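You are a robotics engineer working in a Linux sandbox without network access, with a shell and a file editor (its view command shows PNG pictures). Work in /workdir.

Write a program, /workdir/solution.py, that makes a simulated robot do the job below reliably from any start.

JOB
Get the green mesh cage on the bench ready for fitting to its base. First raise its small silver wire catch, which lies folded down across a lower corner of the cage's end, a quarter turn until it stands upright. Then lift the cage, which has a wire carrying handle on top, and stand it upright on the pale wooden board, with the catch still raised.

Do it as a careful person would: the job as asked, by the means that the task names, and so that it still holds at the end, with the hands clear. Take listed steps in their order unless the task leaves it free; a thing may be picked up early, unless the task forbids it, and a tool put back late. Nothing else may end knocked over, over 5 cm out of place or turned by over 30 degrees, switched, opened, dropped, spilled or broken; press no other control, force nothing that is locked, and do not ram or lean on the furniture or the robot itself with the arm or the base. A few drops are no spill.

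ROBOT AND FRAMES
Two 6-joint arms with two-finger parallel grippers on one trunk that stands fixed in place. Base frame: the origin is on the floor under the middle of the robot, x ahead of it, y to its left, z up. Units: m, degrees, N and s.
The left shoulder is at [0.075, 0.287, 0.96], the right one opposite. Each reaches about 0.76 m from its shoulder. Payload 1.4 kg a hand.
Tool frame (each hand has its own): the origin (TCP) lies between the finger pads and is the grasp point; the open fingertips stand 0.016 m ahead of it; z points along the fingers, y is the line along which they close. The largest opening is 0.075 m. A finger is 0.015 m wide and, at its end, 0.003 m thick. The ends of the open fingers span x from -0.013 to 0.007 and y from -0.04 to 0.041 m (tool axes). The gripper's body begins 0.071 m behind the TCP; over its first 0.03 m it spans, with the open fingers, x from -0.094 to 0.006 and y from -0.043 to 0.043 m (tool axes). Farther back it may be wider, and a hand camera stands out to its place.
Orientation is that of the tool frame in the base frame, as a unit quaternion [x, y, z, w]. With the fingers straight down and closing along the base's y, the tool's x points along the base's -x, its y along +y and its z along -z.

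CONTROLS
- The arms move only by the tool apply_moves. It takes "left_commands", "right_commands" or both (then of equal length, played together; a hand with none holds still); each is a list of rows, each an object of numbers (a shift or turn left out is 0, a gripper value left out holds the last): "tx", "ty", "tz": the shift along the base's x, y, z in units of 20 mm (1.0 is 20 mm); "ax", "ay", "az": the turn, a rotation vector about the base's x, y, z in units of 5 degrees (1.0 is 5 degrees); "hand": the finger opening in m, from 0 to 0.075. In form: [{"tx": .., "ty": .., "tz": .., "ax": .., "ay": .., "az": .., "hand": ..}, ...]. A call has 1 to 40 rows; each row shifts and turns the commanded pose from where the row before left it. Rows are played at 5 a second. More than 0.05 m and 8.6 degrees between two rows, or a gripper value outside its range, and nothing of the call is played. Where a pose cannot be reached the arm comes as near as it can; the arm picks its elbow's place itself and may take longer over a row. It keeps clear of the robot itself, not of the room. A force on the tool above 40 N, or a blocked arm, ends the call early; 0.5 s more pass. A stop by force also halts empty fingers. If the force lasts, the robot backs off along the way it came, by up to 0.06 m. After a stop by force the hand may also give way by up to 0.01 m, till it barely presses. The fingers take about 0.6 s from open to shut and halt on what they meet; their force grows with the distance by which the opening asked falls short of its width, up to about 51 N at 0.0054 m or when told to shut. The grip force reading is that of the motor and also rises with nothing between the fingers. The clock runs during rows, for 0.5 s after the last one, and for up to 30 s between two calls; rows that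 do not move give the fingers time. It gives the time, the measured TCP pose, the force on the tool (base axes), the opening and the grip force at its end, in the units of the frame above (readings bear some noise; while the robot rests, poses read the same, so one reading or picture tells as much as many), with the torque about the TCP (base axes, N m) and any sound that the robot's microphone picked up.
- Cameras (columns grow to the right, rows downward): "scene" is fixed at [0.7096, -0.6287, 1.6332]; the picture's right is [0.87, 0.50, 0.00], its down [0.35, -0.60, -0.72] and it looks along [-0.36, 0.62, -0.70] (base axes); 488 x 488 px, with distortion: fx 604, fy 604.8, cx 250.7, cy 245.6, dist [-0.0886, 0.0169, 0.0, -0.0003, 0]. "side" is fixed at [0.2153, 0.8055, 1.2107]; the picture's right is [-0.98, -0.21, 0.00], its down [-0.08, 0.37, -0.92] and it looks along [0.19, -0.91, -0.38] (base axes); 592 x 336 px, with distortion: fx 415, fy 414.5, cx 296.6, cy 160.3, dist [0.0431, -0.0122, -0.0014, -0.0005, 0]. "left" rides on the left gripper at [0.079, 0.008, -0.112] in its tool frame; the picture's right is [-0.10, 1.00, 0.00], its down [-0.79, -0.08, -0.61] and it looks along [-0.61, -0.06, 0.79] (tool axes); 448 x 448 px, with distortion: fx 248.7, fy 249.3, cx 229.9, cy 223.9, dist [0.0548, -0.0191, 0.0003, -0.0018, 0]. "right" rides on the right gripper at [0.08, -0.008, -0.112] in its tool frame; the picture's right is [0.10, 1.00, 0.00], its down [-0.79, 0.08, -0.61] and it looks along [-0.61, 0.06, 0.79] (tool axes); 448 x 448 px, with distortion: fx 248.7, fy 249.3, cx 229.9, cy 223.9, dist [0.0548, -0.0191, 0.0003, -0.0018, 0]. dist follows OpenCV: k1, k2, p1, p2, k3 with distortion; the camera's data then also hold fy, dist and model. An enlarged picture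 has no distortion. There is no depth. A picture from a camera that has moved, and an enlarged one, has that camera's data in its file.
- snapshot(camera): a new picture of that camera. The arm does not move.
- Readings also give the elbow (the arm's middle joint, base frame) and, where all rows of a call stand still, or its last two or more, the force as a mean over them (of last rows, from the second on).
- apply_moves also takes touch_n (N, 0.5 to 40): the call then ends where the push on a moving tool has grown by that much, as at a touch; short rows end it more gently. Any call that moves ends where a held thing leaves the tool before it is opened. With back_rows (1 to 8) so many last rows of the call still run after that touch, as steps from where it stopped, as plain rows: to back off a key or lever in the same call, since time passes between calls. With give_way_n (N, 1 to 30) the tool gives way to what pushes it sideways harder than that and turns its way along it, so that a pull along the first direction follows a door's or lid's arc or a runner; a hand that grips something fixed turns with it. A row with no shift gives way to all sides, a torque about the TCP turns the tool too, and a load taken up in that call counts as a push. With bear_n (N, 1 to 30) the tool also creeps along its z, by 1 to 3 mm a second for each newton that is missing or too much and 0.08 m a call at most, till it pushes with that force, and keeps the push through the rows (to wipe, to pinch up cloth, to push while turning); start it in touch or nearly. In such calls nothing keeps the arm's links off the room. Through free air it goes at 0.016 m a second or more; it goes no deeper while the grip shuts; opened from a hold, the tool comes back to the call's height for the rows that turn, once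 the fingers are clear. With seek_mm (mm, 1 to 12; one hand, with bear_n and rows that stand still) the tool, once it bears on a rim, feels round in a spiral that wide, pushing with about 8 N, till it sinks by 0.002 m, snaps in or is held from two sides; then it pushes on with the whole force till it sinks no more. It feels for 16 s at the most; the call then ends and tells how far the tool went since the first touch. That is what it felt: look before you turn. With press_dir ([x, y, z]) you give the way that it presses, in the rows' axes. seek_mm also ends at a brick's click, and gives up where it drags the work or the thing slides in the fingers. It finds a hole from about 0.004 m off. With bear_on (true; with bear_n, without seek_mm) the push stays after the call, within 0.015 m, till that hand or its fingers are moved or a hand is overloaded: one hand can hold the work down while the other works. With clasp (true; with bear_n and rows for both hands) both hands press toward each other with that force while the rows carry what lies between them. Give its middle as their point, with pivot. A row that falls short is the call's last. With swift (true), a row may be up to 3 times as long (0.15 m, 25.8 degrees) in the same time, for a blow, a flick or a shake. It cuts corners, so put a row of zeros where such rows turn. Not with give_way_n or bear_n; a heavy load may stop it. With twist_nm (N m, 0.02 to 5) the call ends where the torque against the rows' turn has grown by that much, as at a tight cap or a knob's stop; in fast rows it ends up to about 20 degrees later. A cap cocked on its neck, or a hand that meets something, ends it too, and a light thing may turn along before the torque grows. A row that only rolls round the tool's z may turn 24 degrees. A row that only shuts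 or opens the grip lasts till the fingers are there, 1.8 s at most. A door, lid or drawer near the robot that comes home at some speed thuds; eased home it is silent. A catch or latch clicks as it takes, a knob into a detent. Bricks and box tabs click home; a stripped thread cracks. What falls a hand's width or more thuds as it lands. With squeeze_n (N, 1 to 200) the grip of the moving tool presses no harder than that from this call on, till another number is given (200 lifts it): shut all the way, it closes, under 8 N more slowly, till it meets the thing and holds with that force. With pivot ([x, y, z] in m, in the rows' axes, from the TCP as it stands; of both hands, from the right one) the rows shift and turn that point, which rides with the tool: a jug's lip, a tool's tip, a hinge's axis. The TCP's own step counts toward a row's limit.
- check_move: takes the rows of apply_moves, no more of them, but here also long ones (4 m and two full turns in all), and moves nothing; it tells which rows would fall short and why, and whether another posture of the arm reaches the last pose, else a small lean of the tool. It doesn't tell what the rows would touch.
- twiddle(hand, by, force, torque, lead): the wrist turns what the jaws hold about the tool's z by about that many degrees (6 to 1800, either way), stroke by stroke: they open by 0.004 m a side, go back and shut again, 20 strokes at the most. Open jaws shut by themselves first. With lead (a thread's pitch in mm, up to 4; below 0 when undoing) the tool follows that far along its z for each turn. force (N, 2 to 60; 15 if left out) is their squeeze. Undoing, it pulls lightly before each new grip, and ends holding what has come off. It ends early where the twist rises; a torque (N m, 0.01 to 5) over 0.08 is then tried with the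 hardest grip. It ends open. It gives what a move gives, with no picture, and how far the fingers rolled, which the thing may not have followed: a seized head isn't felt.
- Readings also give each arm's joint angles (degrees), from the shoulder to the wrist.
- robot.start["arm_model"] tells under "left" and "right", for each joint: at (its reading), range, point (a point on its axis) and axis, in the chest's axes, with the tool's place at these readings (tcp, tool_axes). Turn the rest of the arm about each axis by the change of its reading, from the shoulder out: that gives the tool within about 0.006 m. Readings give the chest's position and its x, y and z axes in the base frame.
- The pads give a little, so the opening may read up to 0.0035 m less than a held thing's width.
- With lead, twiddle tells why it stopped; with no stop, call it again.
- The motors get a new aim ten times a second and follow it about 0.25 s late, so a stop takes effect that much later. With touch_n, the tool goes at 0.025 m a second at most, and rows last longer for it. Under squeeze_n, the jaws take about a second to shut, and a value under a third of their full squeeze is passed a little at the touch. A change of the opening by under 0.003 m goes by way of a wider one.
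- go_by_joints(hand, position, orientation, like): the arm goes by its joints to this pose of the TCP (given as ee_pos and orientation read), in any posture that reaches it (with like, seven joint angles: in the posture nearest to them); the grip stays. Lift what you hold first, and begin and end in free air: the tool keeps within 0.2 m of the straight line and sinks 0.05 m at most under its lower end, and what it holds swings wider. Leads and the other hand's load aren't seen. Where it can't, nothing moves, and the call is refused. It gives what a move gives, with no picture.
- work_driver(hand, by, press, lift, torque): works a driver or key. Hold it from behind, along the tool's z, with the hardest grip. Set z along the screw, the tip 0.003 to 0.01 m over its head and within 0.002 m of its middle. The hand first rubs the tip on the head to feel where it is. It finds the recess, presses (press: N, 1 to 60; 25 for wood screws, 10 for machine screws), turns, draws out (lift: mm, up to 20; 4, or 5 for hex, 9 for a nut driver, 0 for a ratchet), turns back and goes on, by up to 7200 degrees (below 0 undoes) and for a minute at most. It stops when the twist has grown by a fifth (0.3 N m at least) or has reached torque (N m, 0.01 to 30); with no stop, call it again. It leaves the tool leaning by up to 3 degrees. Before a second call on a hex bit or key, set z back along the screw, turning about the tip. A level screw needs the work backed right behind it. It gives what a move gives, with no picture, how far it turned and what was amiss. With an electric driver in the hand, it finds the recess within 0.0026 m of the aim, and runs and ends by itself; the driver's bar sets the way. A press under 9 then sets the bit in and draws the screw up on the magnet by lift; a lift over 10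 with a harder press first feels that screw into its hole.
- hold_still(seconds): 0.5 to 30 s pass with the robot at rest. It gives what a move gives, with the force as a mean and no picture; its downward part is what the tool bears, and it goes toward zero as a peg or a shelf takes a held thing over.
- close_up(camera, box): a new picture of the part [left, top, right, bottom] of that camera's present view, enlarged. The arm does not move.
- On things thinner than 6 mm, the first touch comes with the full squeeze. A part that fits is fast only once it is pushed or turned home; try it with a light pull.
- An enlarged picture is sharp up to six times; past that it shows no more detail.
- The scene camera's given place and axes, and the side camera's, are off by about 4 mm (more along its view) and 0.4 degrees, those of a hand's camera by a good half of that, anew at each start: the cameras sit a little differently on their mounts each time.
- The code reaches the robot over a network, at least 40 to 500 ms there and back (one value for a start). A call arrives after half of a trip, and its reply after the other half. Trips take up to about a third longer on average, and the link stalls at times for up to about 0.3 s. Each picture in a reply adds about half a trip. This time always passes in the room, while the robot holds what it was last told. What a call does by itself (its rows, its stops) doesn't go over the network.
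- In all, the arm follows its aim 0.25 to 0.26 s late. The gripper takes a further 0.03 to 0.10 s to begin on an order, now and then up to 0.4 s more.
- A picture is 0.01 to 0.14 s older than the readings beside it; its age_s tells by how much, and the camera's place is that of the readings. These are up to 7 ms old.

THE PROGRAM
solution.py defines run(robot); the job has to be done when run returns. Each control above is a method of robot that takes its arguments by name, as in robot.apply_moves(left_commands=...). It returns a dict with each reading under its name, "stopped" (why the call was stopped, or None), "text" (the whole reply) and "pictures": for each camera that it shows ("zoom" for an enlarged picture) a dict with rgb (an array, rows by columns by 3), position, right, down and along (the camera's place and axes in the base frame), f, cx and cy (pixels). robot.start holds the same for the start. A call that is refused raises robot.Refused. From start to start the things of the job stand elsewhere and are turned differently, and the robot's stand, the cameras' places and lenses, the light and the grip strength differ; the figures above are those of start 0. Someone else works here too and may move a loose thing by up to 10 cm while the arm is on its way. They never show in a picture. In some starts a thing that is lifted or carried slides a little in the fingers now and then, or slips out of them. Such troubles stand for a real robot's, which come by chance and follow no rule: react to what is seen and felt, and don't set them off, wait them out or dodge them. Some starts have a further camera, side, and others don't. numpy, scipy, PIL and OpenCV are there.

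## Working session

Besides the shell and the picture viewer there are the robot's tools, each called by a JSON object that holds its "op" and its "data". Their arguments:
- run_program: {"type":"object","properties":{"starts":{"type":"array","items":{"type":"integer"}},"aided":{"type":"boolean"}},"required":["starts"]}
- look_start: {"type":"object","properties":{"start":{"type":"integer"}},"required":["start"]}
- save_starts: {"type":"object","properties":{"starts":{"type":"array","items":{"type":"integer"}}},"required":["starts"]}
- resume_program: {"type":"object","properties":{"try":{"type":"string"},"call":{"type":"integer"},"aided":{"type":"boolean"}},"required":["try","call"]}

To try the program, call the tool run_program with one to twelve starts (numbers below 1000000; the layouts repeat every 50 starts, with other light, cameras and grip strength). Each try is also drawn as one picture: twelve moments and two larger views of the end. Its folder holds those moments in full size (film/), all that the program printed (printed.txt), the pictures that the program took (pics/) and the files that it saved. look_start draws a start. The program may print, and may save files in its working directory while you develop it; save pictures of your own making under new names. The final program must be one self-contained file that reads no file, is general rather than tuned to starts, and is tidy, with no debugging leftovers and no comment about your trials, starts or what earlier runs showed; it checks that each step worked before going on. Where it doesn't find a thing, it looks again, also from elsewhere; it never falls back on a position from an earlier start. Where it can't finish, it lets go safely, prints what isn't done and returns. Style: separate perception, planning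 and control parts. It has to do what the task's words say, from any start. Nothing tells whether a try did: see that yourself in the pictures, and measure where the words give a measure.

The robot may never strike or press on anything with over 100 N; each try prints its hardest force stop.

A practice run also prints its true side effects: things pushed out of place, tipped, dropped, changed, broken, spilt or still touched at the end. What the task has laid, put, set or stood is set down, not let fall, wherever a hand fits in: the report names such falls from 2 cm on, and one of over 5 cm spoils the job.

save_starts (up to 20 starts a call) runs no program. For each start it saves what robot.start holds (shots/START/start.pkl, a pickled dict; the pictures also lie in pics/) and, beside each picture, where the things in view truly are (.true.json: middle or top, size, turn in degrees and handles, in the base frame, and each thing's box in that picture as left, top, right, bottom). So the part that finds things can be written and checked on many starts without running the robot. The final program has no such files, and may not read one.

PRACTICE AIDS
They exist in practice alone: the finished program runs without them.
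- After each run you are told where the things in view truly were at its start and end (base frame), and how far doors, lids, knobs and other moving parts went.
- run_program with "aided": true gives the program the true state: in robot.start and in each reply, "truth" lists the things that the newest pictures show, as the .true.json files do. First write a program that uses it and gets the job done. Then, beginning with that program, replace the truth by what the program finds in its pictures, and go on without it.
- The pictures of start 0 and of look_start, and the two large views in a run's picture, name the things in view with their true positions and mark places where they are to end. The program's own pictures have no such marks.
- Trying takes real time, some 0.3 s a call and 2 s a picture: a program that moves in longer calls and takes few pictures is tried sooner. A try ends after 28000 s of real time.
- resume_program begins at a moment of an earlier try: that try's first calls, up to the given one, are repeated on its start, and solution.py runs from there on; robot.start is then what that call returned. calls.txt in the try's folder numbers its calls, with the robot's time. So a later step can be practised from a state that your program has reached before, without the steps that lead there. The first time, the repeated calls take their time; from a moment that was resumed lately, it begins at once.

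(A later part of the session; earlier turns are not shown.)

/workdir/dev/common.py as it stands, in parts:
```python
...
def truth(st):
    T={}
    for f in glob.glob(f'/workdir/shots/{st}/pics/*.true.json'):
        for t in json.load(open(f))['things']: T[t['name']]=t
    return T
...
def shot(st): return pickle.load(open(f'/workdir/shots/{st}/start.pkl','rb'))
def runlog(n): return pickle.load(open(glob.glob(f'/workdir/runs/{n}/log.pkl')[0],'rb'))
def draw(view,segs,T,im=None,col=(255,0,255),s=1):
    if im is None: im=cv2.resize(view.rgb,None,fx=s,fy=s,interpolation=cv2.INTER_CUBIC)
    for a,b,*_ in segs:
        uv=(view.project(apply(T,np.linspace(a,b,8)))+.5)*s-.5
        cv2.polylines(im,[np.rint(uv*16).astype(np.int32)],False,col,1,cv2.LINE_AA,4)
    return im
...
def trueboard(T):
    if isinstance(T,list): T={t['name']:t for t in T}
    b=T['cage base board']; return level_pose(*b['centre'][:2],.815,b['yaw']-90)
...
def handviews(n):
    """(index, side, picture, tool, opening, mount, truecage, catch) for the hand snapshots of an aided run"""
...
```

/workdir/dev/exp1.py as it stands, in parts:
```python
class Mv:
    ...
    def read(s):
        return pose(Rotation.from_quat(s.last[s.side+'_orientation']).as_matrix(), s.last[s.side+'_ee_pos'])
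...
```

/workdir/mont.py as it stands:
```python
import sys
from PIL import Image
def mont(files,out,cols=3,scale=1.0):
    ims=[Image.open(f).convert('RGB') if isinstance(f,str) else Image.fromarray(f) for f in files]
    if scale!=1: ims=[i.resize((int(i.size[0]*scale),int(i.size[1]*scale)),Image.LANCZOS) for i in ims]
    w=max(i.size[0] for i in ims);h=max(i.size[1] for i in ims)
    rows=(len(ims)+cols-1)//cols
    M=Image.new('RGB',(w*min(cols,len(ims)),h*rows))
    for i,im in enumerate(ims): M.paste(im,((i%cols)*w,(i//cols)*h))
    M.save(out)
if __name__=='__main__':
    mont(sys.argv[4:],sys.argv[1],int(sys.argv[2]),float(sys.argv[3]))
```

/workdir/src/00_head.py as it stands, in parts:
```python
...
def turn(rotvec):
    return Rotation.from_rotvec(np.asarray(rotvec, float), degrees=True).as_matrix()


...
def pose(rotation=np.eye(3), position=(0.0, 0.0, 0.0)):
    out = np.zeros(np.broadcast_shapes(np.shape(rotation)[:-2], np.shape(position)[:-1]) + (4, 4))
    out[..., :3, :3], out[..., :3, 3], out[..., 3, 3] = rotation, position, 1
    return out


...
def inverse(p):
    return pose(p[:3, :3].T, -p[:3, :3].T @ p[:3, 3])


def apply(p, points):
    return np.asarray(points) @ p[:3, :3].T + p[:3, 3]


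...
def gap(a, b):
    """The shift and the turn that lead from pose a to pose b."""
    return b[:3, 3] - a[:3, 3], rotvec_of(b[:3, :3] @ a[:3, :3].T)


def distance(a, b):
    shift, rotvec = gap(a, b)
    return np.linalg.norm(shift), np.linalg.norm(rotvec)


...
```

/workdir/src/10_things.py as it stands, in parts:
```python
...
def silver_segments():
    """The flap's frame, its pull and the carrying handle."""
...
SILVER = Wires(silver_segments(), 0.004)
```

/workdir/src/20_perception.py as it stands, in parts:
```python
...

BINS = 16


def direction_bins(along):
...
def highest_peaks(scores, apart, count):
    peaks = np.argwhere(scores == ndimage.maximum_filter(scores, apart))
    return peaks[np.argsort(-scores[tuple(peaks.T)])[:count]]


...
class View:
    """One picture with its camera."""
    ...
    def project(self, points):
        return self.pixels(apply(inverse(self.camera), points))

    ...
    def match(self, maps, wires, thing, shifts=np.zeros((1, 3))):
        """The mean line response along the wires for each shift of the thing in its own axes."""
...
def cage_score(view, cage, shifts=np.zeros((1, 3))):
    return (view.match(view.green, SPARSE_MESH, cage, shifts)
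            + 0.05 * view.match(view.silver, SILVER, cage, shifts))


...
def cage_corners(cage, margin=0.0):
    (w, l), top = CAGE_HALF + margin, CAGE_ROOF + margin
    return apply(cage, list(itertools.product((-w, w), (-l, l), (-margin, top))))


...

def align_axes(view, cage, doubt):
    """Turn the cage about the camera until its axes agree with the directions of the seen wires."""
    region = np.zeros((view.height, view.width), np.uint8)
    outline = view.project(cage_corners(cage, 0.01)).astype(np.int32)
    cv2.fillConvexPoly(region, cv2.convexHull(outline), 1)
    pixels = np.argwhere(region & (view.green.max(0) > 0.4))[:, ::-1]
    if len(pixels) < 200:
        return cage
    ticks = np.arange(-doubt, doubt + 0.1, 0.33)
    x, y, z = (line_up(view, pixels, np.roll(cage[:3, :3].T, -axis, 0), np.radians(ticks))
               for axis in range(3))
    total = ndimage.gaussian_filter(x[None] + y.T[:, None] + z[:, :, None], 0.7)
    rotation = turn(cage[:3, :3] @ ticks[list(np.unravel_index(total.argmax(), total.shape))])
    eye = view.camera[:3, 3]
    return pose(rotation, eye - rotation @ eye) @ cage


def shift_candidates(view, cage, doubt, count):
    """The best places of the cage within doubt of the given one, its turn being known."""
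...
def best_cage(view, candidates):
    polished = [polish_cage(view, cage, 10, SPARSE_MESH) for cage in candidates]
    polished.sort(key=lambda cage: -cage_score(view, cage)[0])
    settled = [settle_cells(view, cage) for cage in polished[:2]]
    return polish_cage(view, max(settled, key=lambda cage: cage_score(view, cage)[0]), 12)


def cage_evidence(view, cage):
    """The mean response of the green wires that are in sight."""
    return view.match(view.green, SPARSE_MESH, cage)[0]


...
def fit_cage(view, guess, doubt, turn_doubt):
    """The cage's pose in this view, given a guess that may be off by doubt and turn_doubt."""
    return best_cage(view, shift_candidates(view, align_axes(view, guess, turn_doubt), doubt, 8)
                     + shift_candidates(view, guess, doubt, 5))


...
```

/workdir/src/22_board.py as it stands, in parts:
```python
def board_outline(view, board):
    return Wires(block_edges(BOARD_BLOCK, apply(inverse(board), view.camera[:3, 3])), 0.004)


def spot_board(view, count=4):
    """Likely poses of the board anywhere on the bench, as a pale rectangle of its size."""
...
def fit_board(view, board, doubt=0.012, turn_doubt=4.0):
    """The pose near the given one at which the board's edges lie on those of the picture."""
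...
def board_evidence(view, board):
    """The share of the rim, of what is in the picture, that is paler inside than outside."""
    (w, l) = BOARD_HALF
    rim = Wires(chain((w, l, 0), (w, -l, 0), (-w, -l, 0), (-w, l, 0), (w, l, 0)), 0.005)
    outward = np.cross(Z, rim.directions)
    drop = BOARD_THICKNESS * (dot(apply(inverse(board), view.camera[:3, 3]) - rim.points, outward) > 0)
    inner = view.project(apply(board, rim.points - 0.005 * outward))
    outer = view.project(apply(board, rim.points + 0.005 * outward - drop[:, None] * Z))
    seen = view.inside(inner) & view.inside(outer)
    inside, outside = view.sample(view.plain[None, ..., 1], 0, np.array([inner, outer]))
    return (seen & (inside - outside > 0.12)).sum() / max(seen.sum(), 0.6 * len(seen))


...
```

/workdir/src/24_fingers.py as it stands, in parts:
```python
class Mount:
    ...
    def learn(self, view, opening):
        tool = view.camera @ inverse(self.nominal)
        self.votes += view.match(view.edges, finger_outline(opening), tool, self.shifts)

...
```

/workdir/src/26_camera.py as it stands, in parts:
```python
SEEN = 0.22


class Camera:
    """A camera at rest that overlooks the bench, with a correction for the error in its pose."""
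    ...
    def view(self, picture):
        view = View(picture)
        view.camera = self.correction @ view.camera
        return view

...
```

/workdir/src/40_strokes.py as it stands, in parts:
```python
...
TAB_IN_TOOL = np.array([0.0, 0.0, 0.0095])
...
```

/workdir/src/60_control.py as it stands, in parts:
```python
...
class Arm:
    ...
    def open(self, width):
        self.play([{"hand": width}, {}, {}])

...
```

View /tmp/a.png

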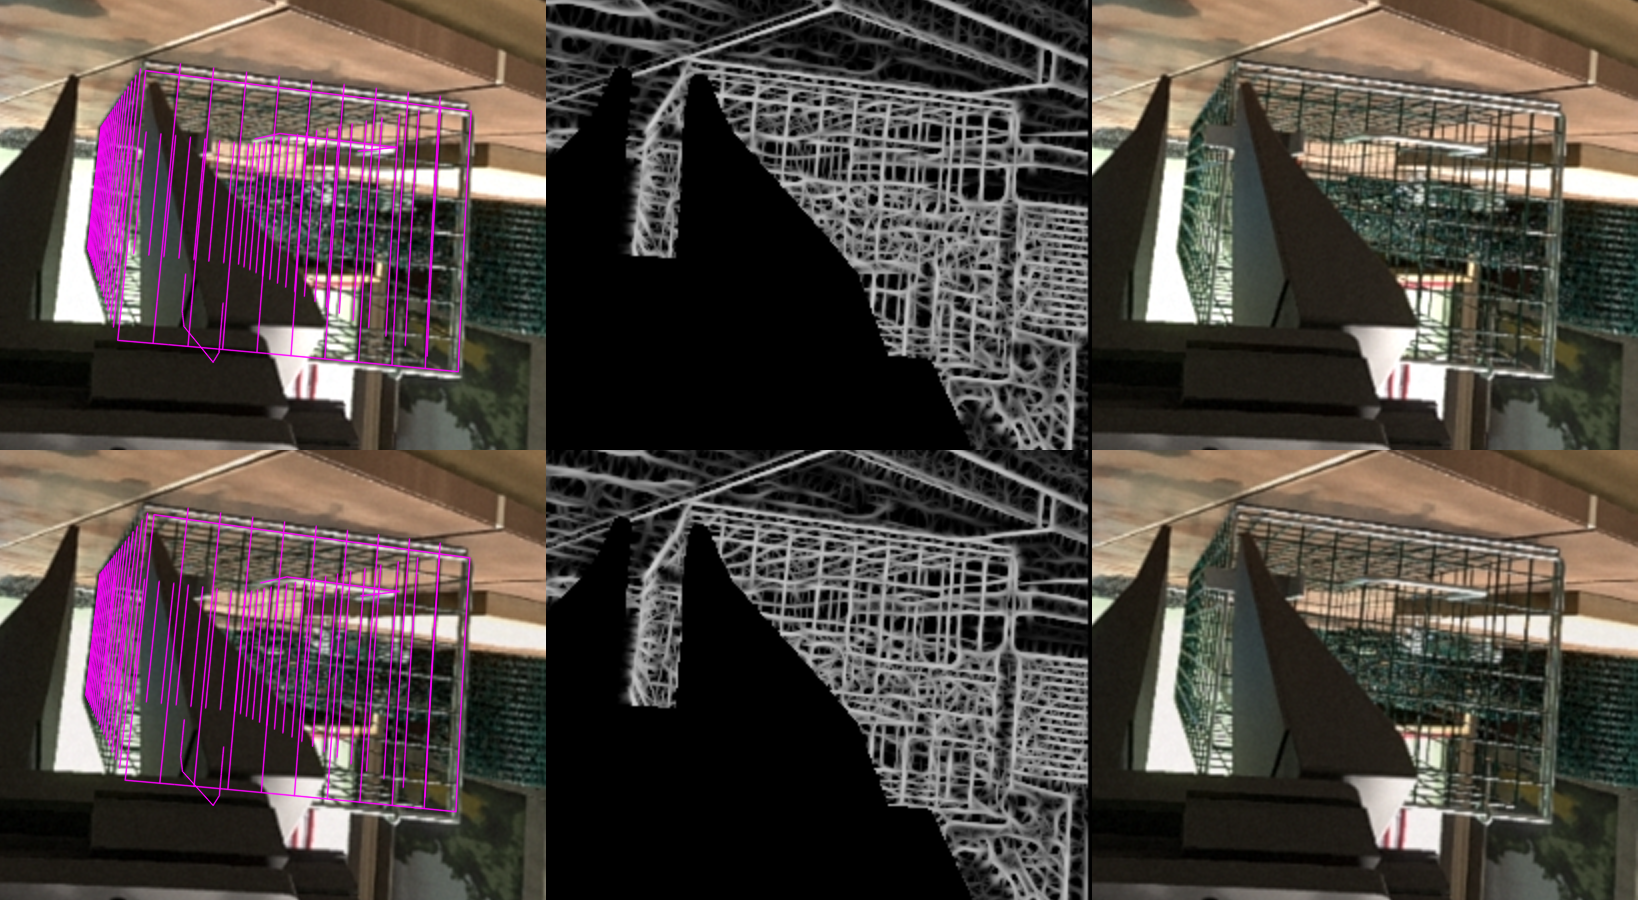

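```bash
cd /workdir && python - <<'E'
import re
s=open('src/20_perception.py').read()
s=s.replace('''def align_axes(view, cage, doubt):
    """Turn the cage about the camera until its axes agree with the directions of the seen wires."""''','''def align_axes(view, cage, doubt, count):
    """Turns of the cage about the camera at which its axes agree best with the seen wires."""''')
s=s.replace('''    if len(pixels) < 200:
        return cage
''','''    if len(pixels) < 200:
        return []
''')
s=s.replace('''    rotation = turn(cage[:3, :3] @ ticks[list(np.unravel_index(total.argmax(), total.shape))])
    eye = view.camera[:3, 3]
    return pose(rotation, eye - rotation @ eye) @ cage
''','''    rotations = turn(ticks[highest_peaks(total, 3, count)] @ cage[:3, :3].T)
    eye = view.camera[:3, 3]
    return list(pose(rotations, eye - rotations @ eye) @ cage)
''')
s=s.replace('''    return best_cage(view, shift_candidates(view, align_axes(view, guess, turn_doubt), doubt, 8)
                     + shift_candidates(view, guess, doubt, 5))
''','''    aligned = align_axes(view, guess, turn_doubt, 5)
    fits = []
    for starts in (aligned[:1] + [guess], aligned[1:]):
        if starts and all(cage_evidence(view, fit) < CLEARLY_SEEN for fit in fits):
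            fits.append(best_cage(view, sum((shift_candidates(view, start, doubt, 7) for start in starts), [])))
            fits.append(best_cage(view, shift_candidates(view, fits[-1], 0.02, 7)))
    return max(fits, key=lambda fit: cage_score(view, fit)[0])
''')
s=s.replace("BINS = 16\n","BINS = 16\nSEEN, CLEARLY_SEEN = 0.22, 0.36\n")
open('src/20_perception.py','w').write(s)
s=open('src/26_camera.py').read().replace("SEEN = 0.22\n\n\n","")
open('src/26_camera.py','w').write(s)
E
cat > dev/t_r11.py <<'E'
exec(open('/workdir/dev/common.py').read())
H=handviews('011_start6'); L=runlog('011_start6')
for i,s,p,tool,op,M,TC,th in H:
    if i<=88: M.learn(View(p),op)
for i,s,p,tool,op,M,TC,th in H:
    if 12<=i<=92:
        v=M.view(p,tool,op); t0=time.time()
        c=fit_cage(v,TC,0.03,7)
        t=inverse(c)@tool
        print(i,round(cage_evidence(v,c),3),np.array(distance(c,TC)),apply(t,TAB_IN_TOOL)*1e3, v.match(v.silver,SILVER,c),[round(distance(a,c)[1],1) for a in align_axes(v,TC,7,5)],round(time.time()-t0,1))
for i in (145,157,158,160,161,144,153):
    p=list(L[i][2]['pictures'].values())[0]; v=View(p); b=trueboard(L[157][2]['truth'])
    f=fit_board(v,b); print(i,L[i][:2],board_evidence(v,f),np.array(gap(f,b)).ravel(),v.match(v.broad_edges, board_outline(v, f), f))
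E
python dev/t_r11.py
```

```text
12 0.231 [0.02  3.908] [  77.304 -157.05    26.442] [0.164] [np.float64(0.6), np.float64(5.1), np.float64(3.8), np.float64(1.2), np.float64(2.3)] 2.7
22 0.216 [0.028 3.015] [  77.383 -156.347   11.959] [0.106] [np.float64(4.0), np.float64(1.8), np.float64(1.5), np.float64(9.8), np.float64(9.3)] 2.4
32 0.176 [0.018 2.409] [  49.37  -161.153   23.285] [0.163] [np.float64(5.2), np.float64(6.2), np.float64(8.7), np.float64(9.5), np.float64(4.7)] 2.4
42 0.228 [0.021 4.044] [  78.092 -156.774   27.894] [0.092] [np.float64(4.2), np.float64(2.4), np.float64(1.7), np.float64(0.4), np.float64(3.7)] 2.3
52 0.203 [0.021 4.233] [  78.718 -156.966   27.366] [0.066] [np.float64(4.7), np.float64(3.6), np.float64(0.2), np.float64(1.1), np.float64(2.1)] 2.4
62 0.235 [0.02 4.07] [  76.745 -156.665   29.197] [0.106] [np.float64(4.6), np.float64(2.8), np.float64(1.6), np.float64(0.7), np.float64(4.1)] 2.3
72 0.166 [0.022 4.832] [  83.46  -160.506   29.361] [0.251] [np.float64(1.0), np.float64(3.3), np.float64(3.8), np.float64(2.6), np.float64(10.5)] 2.4
82 0.248 [0.02  3.947] [  77.006 -156.582   29.12 ] [0.146] [np.float64(2.0), np.float64(0.7), np.float64(4.3), np.float64(5.1), np.float64(4.7)] 2.3
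84 0.317 [0.02  4.634] [  45.161 -152.942   27.319] [0.029] [np.float64(1.4), np.float64(2.8), np.float64(5.0), np.float64(8.0), np.float64(7.2)] 2.4
86 0.354 [0.019 4.594] [  40.573 -138.185   31.767] [-0.05] [np.float64(4.9), np.float64(0.7), np.float64(4.1), np.float64(2.5), np.float64(8.1)] 2.4
88 0.139 [0.019 5.125] [  47.212 -141.329   29.916] [0.347] [np.float64(0.3), np.float64(5.2), np.float64(5.7), np.float64(6.6), np.float64(7.3)] 2.4
90 0.303 [0.019 4.514] [  41.257 -134.339   29.924] [-0.129] [np.float64(1.9), np.float64(0.7), np.float64(3.9), np.float64(6.0), np.float64(7.6)] 2.4
92 0.272 [0.014 2.058] [  52.725 -133.971   52.835] [-0.186] [np.float64(1.0), np.float64(8.5), np.float64(5.8), np.float64(9.6), np.float64(10.5)] 2.5
145 ('snapshot', {'camera': 'scene'}) 0.8289473684210527 [ 0.    -0.011  0.     0.     0.    -1.   ] [0.424]
157 ('snapshot', {'camera': 'scene'}) 0.5460526315789473 [-0.    -0.011  0.     0.     0.    -1.5  ] [0.388]
158 ('close_up', {'camera': 'scene', 'box': [346, 209, 467, 330]}) 0.6052631578947368 [-0.003 -0.012  0.     0.     0.    -0.167] [0.469]
160 ('snapshot', {'camera': 'side'}) 0.6842105263157895 [-0.004  0.008  0.     0.     0.     1.   ] [0.232]
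161 ('close_up', {'camera': 'side', 'box': [17, 135, 316, 304]}) 0.6447368421052632 [-0.004  0.008  0.     0.     0.     1.167] [0.24]
144 ('close_up', {'camera': 'scene', 'box': [349, 202, 470, 323]}) 0.9602649006622517 [-0.003 -0.013  0.     0.     0.    -0.167] [0.503]
153 ('close_up', {'camera': 'scene', 'box': [347, 209, 467, 330]}) 0.6644736842105263 [-0.003 -0.013  0.     0.     0.    -0.167] [0.447]
```

```bash
cd /workdir && cat > dev/t_r11b.py <<'E'
exec(open('/workdir/dev/common.py').read())
H=handviews('011_start6'); L=runlog('011_start6')
ims=[]
for i,s,p,tool,op,M,TC,th in H:
    if i in (90,105):
        v=M.view(p,tool,op)
        c=fit_cage(v,TC,0.03,7); print(cage_evidence(v,c), apply(inverse(c),v.camera[:3,3]))
        uv=v.project(cage_corners(c,0.01)); lo=np.clip(uv.min(0),0,447).astype(int)*3; hi=np.clip(uv.max(0),0,447).astype(int)*3
        ims.append(draw(v,silver_segments(),c,s=3)[lo[1]:hi[1],lo[0]:hi[0]])
        ims.append(cv2.resize(v.rgb,None,fx=3,fy=3,interpolation=cv2.INTER_CUBIC)[lo[1]:hi[1],lo[0]:hi[0]])
mont(ims,'/tmp/a.png',2)
E
python dev/t_r11b.py
```

```text
0.30324943819653355 [ 0.051 -0.275  0.048]
0.42948896757056537 [ 0.052 -0.276  0.072]
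```

View /tmp/a.png

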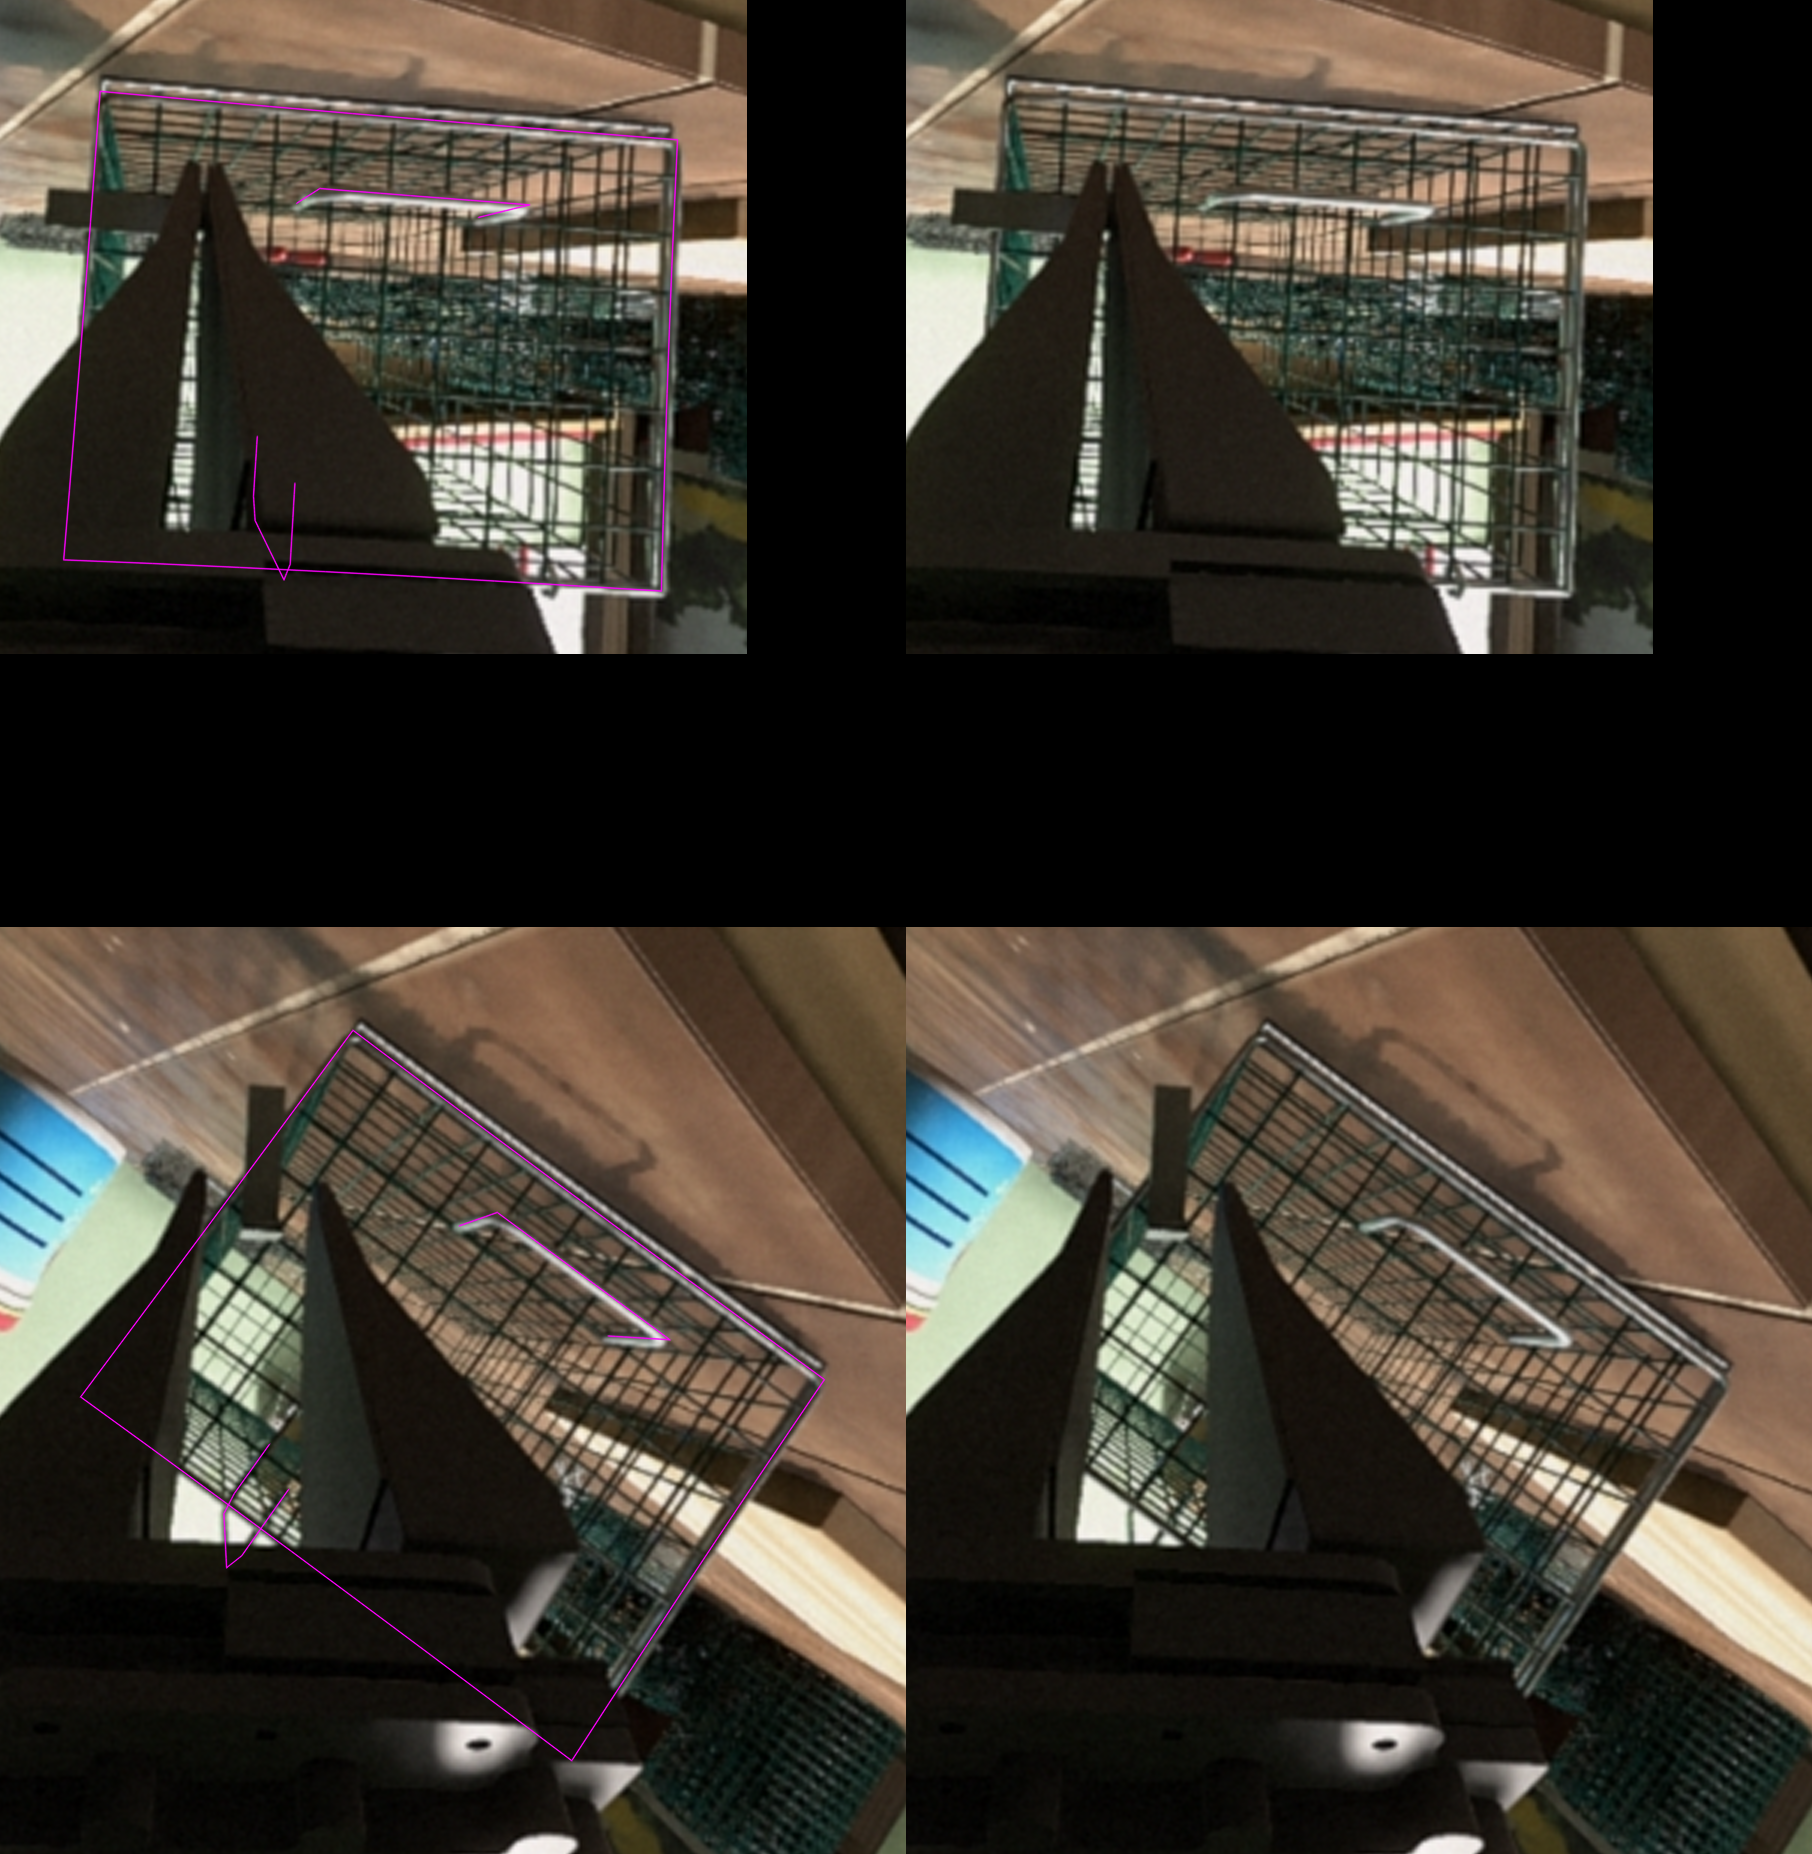

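```bash
cd /workdir && cat dev/t_board.py; sed -i 's/inner = view.project(apply(board, rim.points - 0.005 \* outward))/inner = view.project(apply(board, rim.points - 0.013 * outward))/' src/22_board.py && cat > dev/t_r11.py <<'E'
exec(open('/workdir/dev/common.py').read())
L=runlog('011_start6')
for i in (145,157,158,160,161,144,153):
    p=list(L[i][2]['pictures'].values())[0]; v=View(p); b=trueboard(L[157][2]['truth'])
    f=fit_board(v,fit_board(v,b)); print(i,L[i][:2],round(board_evidence(v,f),2),np.array(gap(f,b)).ravel(),v.match(v.broad_edges, board_outline(v, f), f),[ (round(board_evidence(v,g),2),round(distance(g,f)[0],3)) for g in [fit_board(v,f@pose(position=d)) for d in ((.03,0,0),(-.03,0,0),(0,.03,0),(0,-.03,0))]])
E
python dev/t_r11.py | sed 's/np.float64//g'; python dev/t_board.py | sed 's/np.float64//g' | cut -c1-200
```

```text
exec(open('/workdir/dev/common.py').read())
for st in range(20):
    s=shot(st); B=trueboard(truth(st)); out=f'{st}'
    for c in ('scene','side'):
        v=View(s['pictures'][c]); t=time.time()
        F=[fit_board(v,b) for b in spot_board(v)]; e=[board_evidence(v,b) for b in F]; b=F[np.argmax(e)]
        out+=f' | {c} {np.round(e,2)} {np.round((b-B)[:2,3]*1e3)} {wrap(yaw_of(b)-yaw_of(B),180):.1f} {time.time()-t:.1f}s'
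    print(out)
145 ('snapshot', {'camera': 'scene'}) 0.78 [ 0.    -0.011  0.     0.     0.    -1.   ] [0.424] [((0.34), (0.016)), ((0.34), (0.025)), ((0.47), (0.02)), ((0.76), (0.021))]
157 ('snapshot', {'camera': 'scene'}) 0.53 [-0.    -0.011  0.     0.     0.    -1.5  ] [0.388] [((0.43), (0.022)), ((0.51), (0.02)), ((0.28), (0.019)), ((0.53), (0.021))]
158 ('close_up', {'camera': 'scene', 'box': [346, 209, 467, 330]}) 0.48 [-0.003 -0.012  0.     0.     0.    -0.167] [0.469] [((0.49), (0.018)), ((0.46), (0.019)), ((0.34), (0.03)), ((0.45), (0.021))]
160 ('snapshot', {'camera': 'side'}) 0.53 [-0.004  0.008  0.     0.     0.     1.   ] [0.232] [((0.53), (0.042)), ((0.3), (0.024)), ((0.51), (0.019)), ((0.58), (0.018))]
161 ('close_up', {'camera': 'side', 'box': [17, 135, 316, 304]}) 0.42 [-0.004  0.008  0.     0.     0.     1.167] [0.24] [((0.51), (0.016)), ((0.23), (0.02)), ((0.25), (0.029)), ((0.36), (0.018))]
144 ('close_up', {'camera': 'scene', 'box': [349, 202, 470, 323]}) 0.74 [-0.003 -0.013  0.     0.     0.    -0.167] [0.503] [((0.38), (0.017)), ((0.29), (0.024)), ((0.59), (0.02)), ((0.65), (0.021))]
153 ('close_up', {'camera': 'scene', 'box': [347, 209, 467, 330]}) 0.57 [-0.003 -0.013  0.     0.     0.    -0.167] [0.447] [((0.55), (0.027)), ((0.44), (0.019)), ((0.33), (0.02)), ((0.58), (0.021))]
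0 | scene [0.98 0.53 0.5  0.45] [-10.   9.] 0.3 1.1s | side [1.   0.57 0.61 0.56] [-0. -5.] -0.5 1.1s
1 | scene [0.94 0.76 0.69 0.47] [ 3. -3.] 0.2 1.1s | side [0.74 0.68 0.64 0.64] [-0.  8.] -0.2 1.1s
2 | scene [1.   0.97 0.53 0.53] [-1. -4.] 0.0 1.1s | side [1.   0.66 0.6  0.54] [ 1. -7.] 0.5 1.2s
3 | scene [0.96 0.53 0.42 0.54] [ 7. -7.] 0.8 1.3s | side [1.   0.53 0.55 0.59] [ 3. -4.] 0.3 1.0s
4 | scene [1.   0.45 0.37 0.41] [ 1. -7.] 0.3 1.2s | side [1.   0.55 0.59 0.57] [-5. -6.] 0.2 1.1s
5 | scene [0.99 0.56 0.61 0.59] [-5. -3.] 0.3 1.2s | side [1.   0.55 0.51 0.57] [  1. -12.] -0.0 1.1s
6 | scene [0.88 0.63 0.57 0.62] [-0. 11.] 1.0 1.3s | side [1.   0.61 0.8  0.62] [ 5. -7.] -0.2 1.2s
7 | scene [1.   0.57 0.53 0.61] [ 6. -6.] 0.2 1.2s | side [0.99 0.65 0.56 0.57] [-1.  1.] -0.2 1.3s
8 | scene [0.69 0.5  0.42 0.44] [-120. -264.] 4.8 1.2s | side [1.   0.49 0.45 0.57] [-3.  5.] 0.2 1.3s
9 | scene [1.   0.5  0.51 0.57] [1. 2.] 0.3 1.1s | side [1.   0.57 0.58 0.55] [ 5. -6.] 0.0 1.2s
10 | scene [1.   0.66 0.57 0.44] [0. 0.] -0.2 1.1s | side [0.9  0.84 0.75 0.52] [-0. -2.] 0.2 1.1s
11 | scene [1.   0.53 0.39 0.45] [0. 9.] -0.2 1.1s | side [1.   0.6  0.64 0.54] [ 2. -3.] 0.5 1.2s
12 | scene [1.   0.59 0.59 0.43] [-5. -0.] -0.3 1.1s | side [1.   0.65 0.63 0.55] [ 2. -4.] 0.0 1.0s
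13 | scene [1.   0.53 0.54 0.51] [8. 3.] -0.2 1.2s | side [1.   0.53 0.64 0.59] [ 16. -11.] 0.3 1.1s
14 | scene [1.   0.51 0.52 0.63] [-4. -4.] -0.8 0.9s | side [1.   0.63 0.8  0.64] [ 11. -15.] -0.5 1.4s
15 | scene [1.   0.59 0.38 0.55] [-9. -7.] 0.0 1.1s | side [1.   0.8  0.62 0.51] [5. 8.] -0.8 1.2s
16 | scene [1.   0.51 0.6  0.59] [3. 5.] 0.2 0.8s | side [1.   0.68 0.68 0.52] [ 8. -4.] -0.3 1.0s
17 | scene [1.   0.55 0.54 0.48] [-8. -4.] -0.0 1.0s | side [0.95 0.74 0.51 0.63] [11. 18.] -1.2 1.0s
18 | scene [1.   0.42 0.45 0.4 ] [-10. -11.] 0.0 1.0s | side [1.   0.56 0.65 0.41] [1. 6.] -0.2 1.0s
19 | scene [0.88 0.57 0.26 0.68] [ -5. -12.] 0.0 1.1s | side [0.81 0.67 0.73 0.55] [-0. -2.] -0.7 1.0s
```

```bash
cd /workdir && sed -i 's/rim.points - 0.013 \* outward/rim.points - 0.005 * outward/' src/22_board.py && cat > dev/t_board2.py <<'E'
exec(open('/workdir/dev/common.py').read())
def es(v,f): return float(v.match(v.broad_edges, board_outline(v, f), f)[0])
L=runlog('011_start6')
for i in (145,157,158,160,161,144,153):
    p=list(L[i][2]['pictures'].values())[0]; v=View(p); b=trueboard(L[157][2]['truth'])
    f=fit_board(v,fit_board(v,b)); print(i,L[i][0],'%.2f/%.2f'%(board_evidence(v,f),es(v,f)),' '.join('%.2f/%.2f@%.0f'%(board_evidence(v,g),es(v,g),distance(g,f)[0]*1e3) for g in [fit_board(v,f@pose(position=d)) for d in ((.03,0,0),(-.03,0,0),(0,.03,0),(0,-.03,0))]+[fit_board(v,b) for b in spot_board(v)]))
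for st in range(20):
    s=shot(st); B=trueboard(truth(st)); out=f'{st}'
    for c in ('scene','side'):
        v=View(s['pictures'][c])
        out+=' | '+' '.join('%.2f/%.2f@%.0f'%(board_evidence(v,g),es(v,g),distance(g,B)[0]*1e2) for g in [fit_board(v,b) for b in spot_board(v)])
    print(out)
E
python dev/t_board2.py
```

```text
145 snapshot 0.83/0.42 0.29/0.26@16 0.30/0.26@25 0.57/0.28@20 0.80/0.38@21 0.83/0.42@0 0.62/0.29@193 0.61/0.26@309 0.59/0.28@263
157 snapshot 0.55/0.39 0.31/0.24@22 0.43/0.37@20 0.30/0.28@19 0.55/0.30@21 0.64/0.31@192 0.52/0.24@209 0.59/0.27@263 0.58/0.22@309
158 close_up 0.61/0.47 0.53/0.25@18 0.51/0.28@19 0.44/0.34@30 0.59/0.42@21 0.49/0.14@239 0.60/0.41@71 0.31/0.28@76 0.34/0.23@23
160 snapshot 0.68/0.23 0.55/0.17@42 0.22/0.20@24 0.55/0.19@19 0.37/0.18@18 0.51/0.20@466 0.44/0.19@500 0.41/0.18@520 0.36/0.16@550
161 close_up 0.64/0.24 0.39/0.15@16 0.38/0.21@20 0.45/0.20@29 0.54/0.18@18 0.63/0.13@39 0.51/0.40@319 0.51/0.10@77 0.56/0.28@73
144 close_up 0.96/0.50 0.41/0.29@17 0.44/0.26@24 0.72/0.38@20 0.80/0.39@21 0.95/0.50@0 0.64/0.31@41 0.54/0.25@96 0.65/0.43@71
153 close_up 0.66/0.45 0.40/0.23@27 0.53/0.24@19 0.38/0.34@20 0.74/0.37@21 0.34/0.20@209 0.49/0.23@52 0.47/0.18@243 0.66/0.45@0
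0 | 0.97/0.58@1 0.54/0.31@6 0.43/0.38@39 0.42/0.17@28 | 1.00/0.49@1 0.57/0.26@6 0.59/0.35@5 0.55/0.25@3
1 | 0.86/0.43@0 0.72/0.35@51 0.67/0.31@6 0.45/0.26@20 | 0.72/0.39@1 0.65/0.30@35 0.62/0.27@29 0.57/0.27@5
2 | 1.00/0.55@0 0.91/0.46@58 0.53/0.27@27 0.53/0.27@27 | 1.00/0.48@1 0.63/0.25@10 0.57/0.32@4 0.49/0.20@5
3 | 0.93/0.47@1 0.51/0.23@6 0.37/0.21@26 0.53/0.25@17 | 1.00/0.53@0 0.47/0.29@61 0.44/0.20@27 0.50/0.22@62
4 | 1.00/0.61@1 0.39/0.30@7 0.41/0.21@23 0.36/0.34@13 | 1.00/0.48@1 0.55/0.24@4 0.49/0.19@8 0.57/0.31@6
5 | 0.99/0.48@1 0.53/0.22@24 0.55/0.25@42 0.59/0.32@4 | 1.00/0.56@1 0.54/0.27@8 0.49/0.23@28 0.56/0.39@3
6 | 0.88/0.44@1 0.62/0.31@19 0.57/0.25@26 0.55/0.22@8 | 1.00/0.49@1 0.61/0.24@53 0.77/0.32@44 0.62/0.26@6
7 | 1.00/0.58@1 0.57/0.39@3 0.48/0.35@24 0.58/0.20@6 | 0.98/0.52@0 0.59/0.26@22 0.56/0.36@3 0.58/0.31@27
8 | 0.60/0.22@29 0.54/0.25@5 0.28/0.16@17 0.41/0.17@23 | 1.00/0.48@1 0.46/0.17@65 0.44/0.32@72 0.43/0.20@50
9 | 1.00/0.48@0 0.48/0.19@55 0.50/0.25@26 0.57/0.30@2 | 1.00/0.55@1 0.57/0.33@3 0.51/0.19@9 0.49/0.19@16
10 | 1.00/0.53@0 0.62/0.41@21 0.54/0.27@36 0.39/0.26@29 | 0.91/0.53@0 0.70/0.26@26 0.74/0.23@19 0.42/0.19@24
11 | 1.00/0.56@1 0.44/0.12@42 0.38/0.16@18 0.36/0.16@37 | 1.00/0.50@0 0.59/0.29@6 0.62/0.19@7 0.50/0.21@10
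12 | 1.00/0.55@0 0.59/0.37@2 0.60/0.32@4 0.41/0.13@24 | 1.00/0.51@0 0.65/0.32@55 0.64/0.30@8 0.53/0.25@9
13 | 0.99/0.46@1 0.51/0.22@43 0.50/0.21@48 0.47/0.23@36 | 1.00/0.46@2 0.49/0.31@56 0.62/0.31@8 0.59/0.24@8
14 | 0.97/0.56@1 0.46/0.20@44 0.47/0.20@36 0.54/0.19@17 | 1.00/0.47@2 0.43/0.14@64 0.63/0.31@56 0.61/0.31@4
15 | 0.98/0.54@1 0.55/0.26@42 0.34/0.24@37 0.47/0.22@8 | 0.99/0.45@1 0.75/0.27@8 0.59/0.31@6 0.49/0.24@11
16 | 1.00/0.50@1 0.42/0.19@33 0.53/0.20@31 0.51/0.23@45 | 1.00/0.54@1 0.66/0.30@3 0.67/0.35@5 0.47/0.25@7
17 | 0.99/0.55@1 0.49/0.28@33 0.55/0.34@3 0.42/0.26@33 | 0.86/0.53@2 0.64/0.43@5 0.43/0.22@34 0.54/0.31@53
18 | 1.00/0.55@1 0.39/0.21@46 0.38/0.22@40 0.38/0.24@28 | 1.00/0.50@1 0.54/0.23@13 0.64/0.24@9 0.39/0.19@35
19 | 0.82/0.43@1 0.51/0.28@25 0.22/0.18@37 0.66/0.35@48 | 0.76/0.33@0 0.49/0.19@30 0.62/0.22@38 0.39/0.20@21
```

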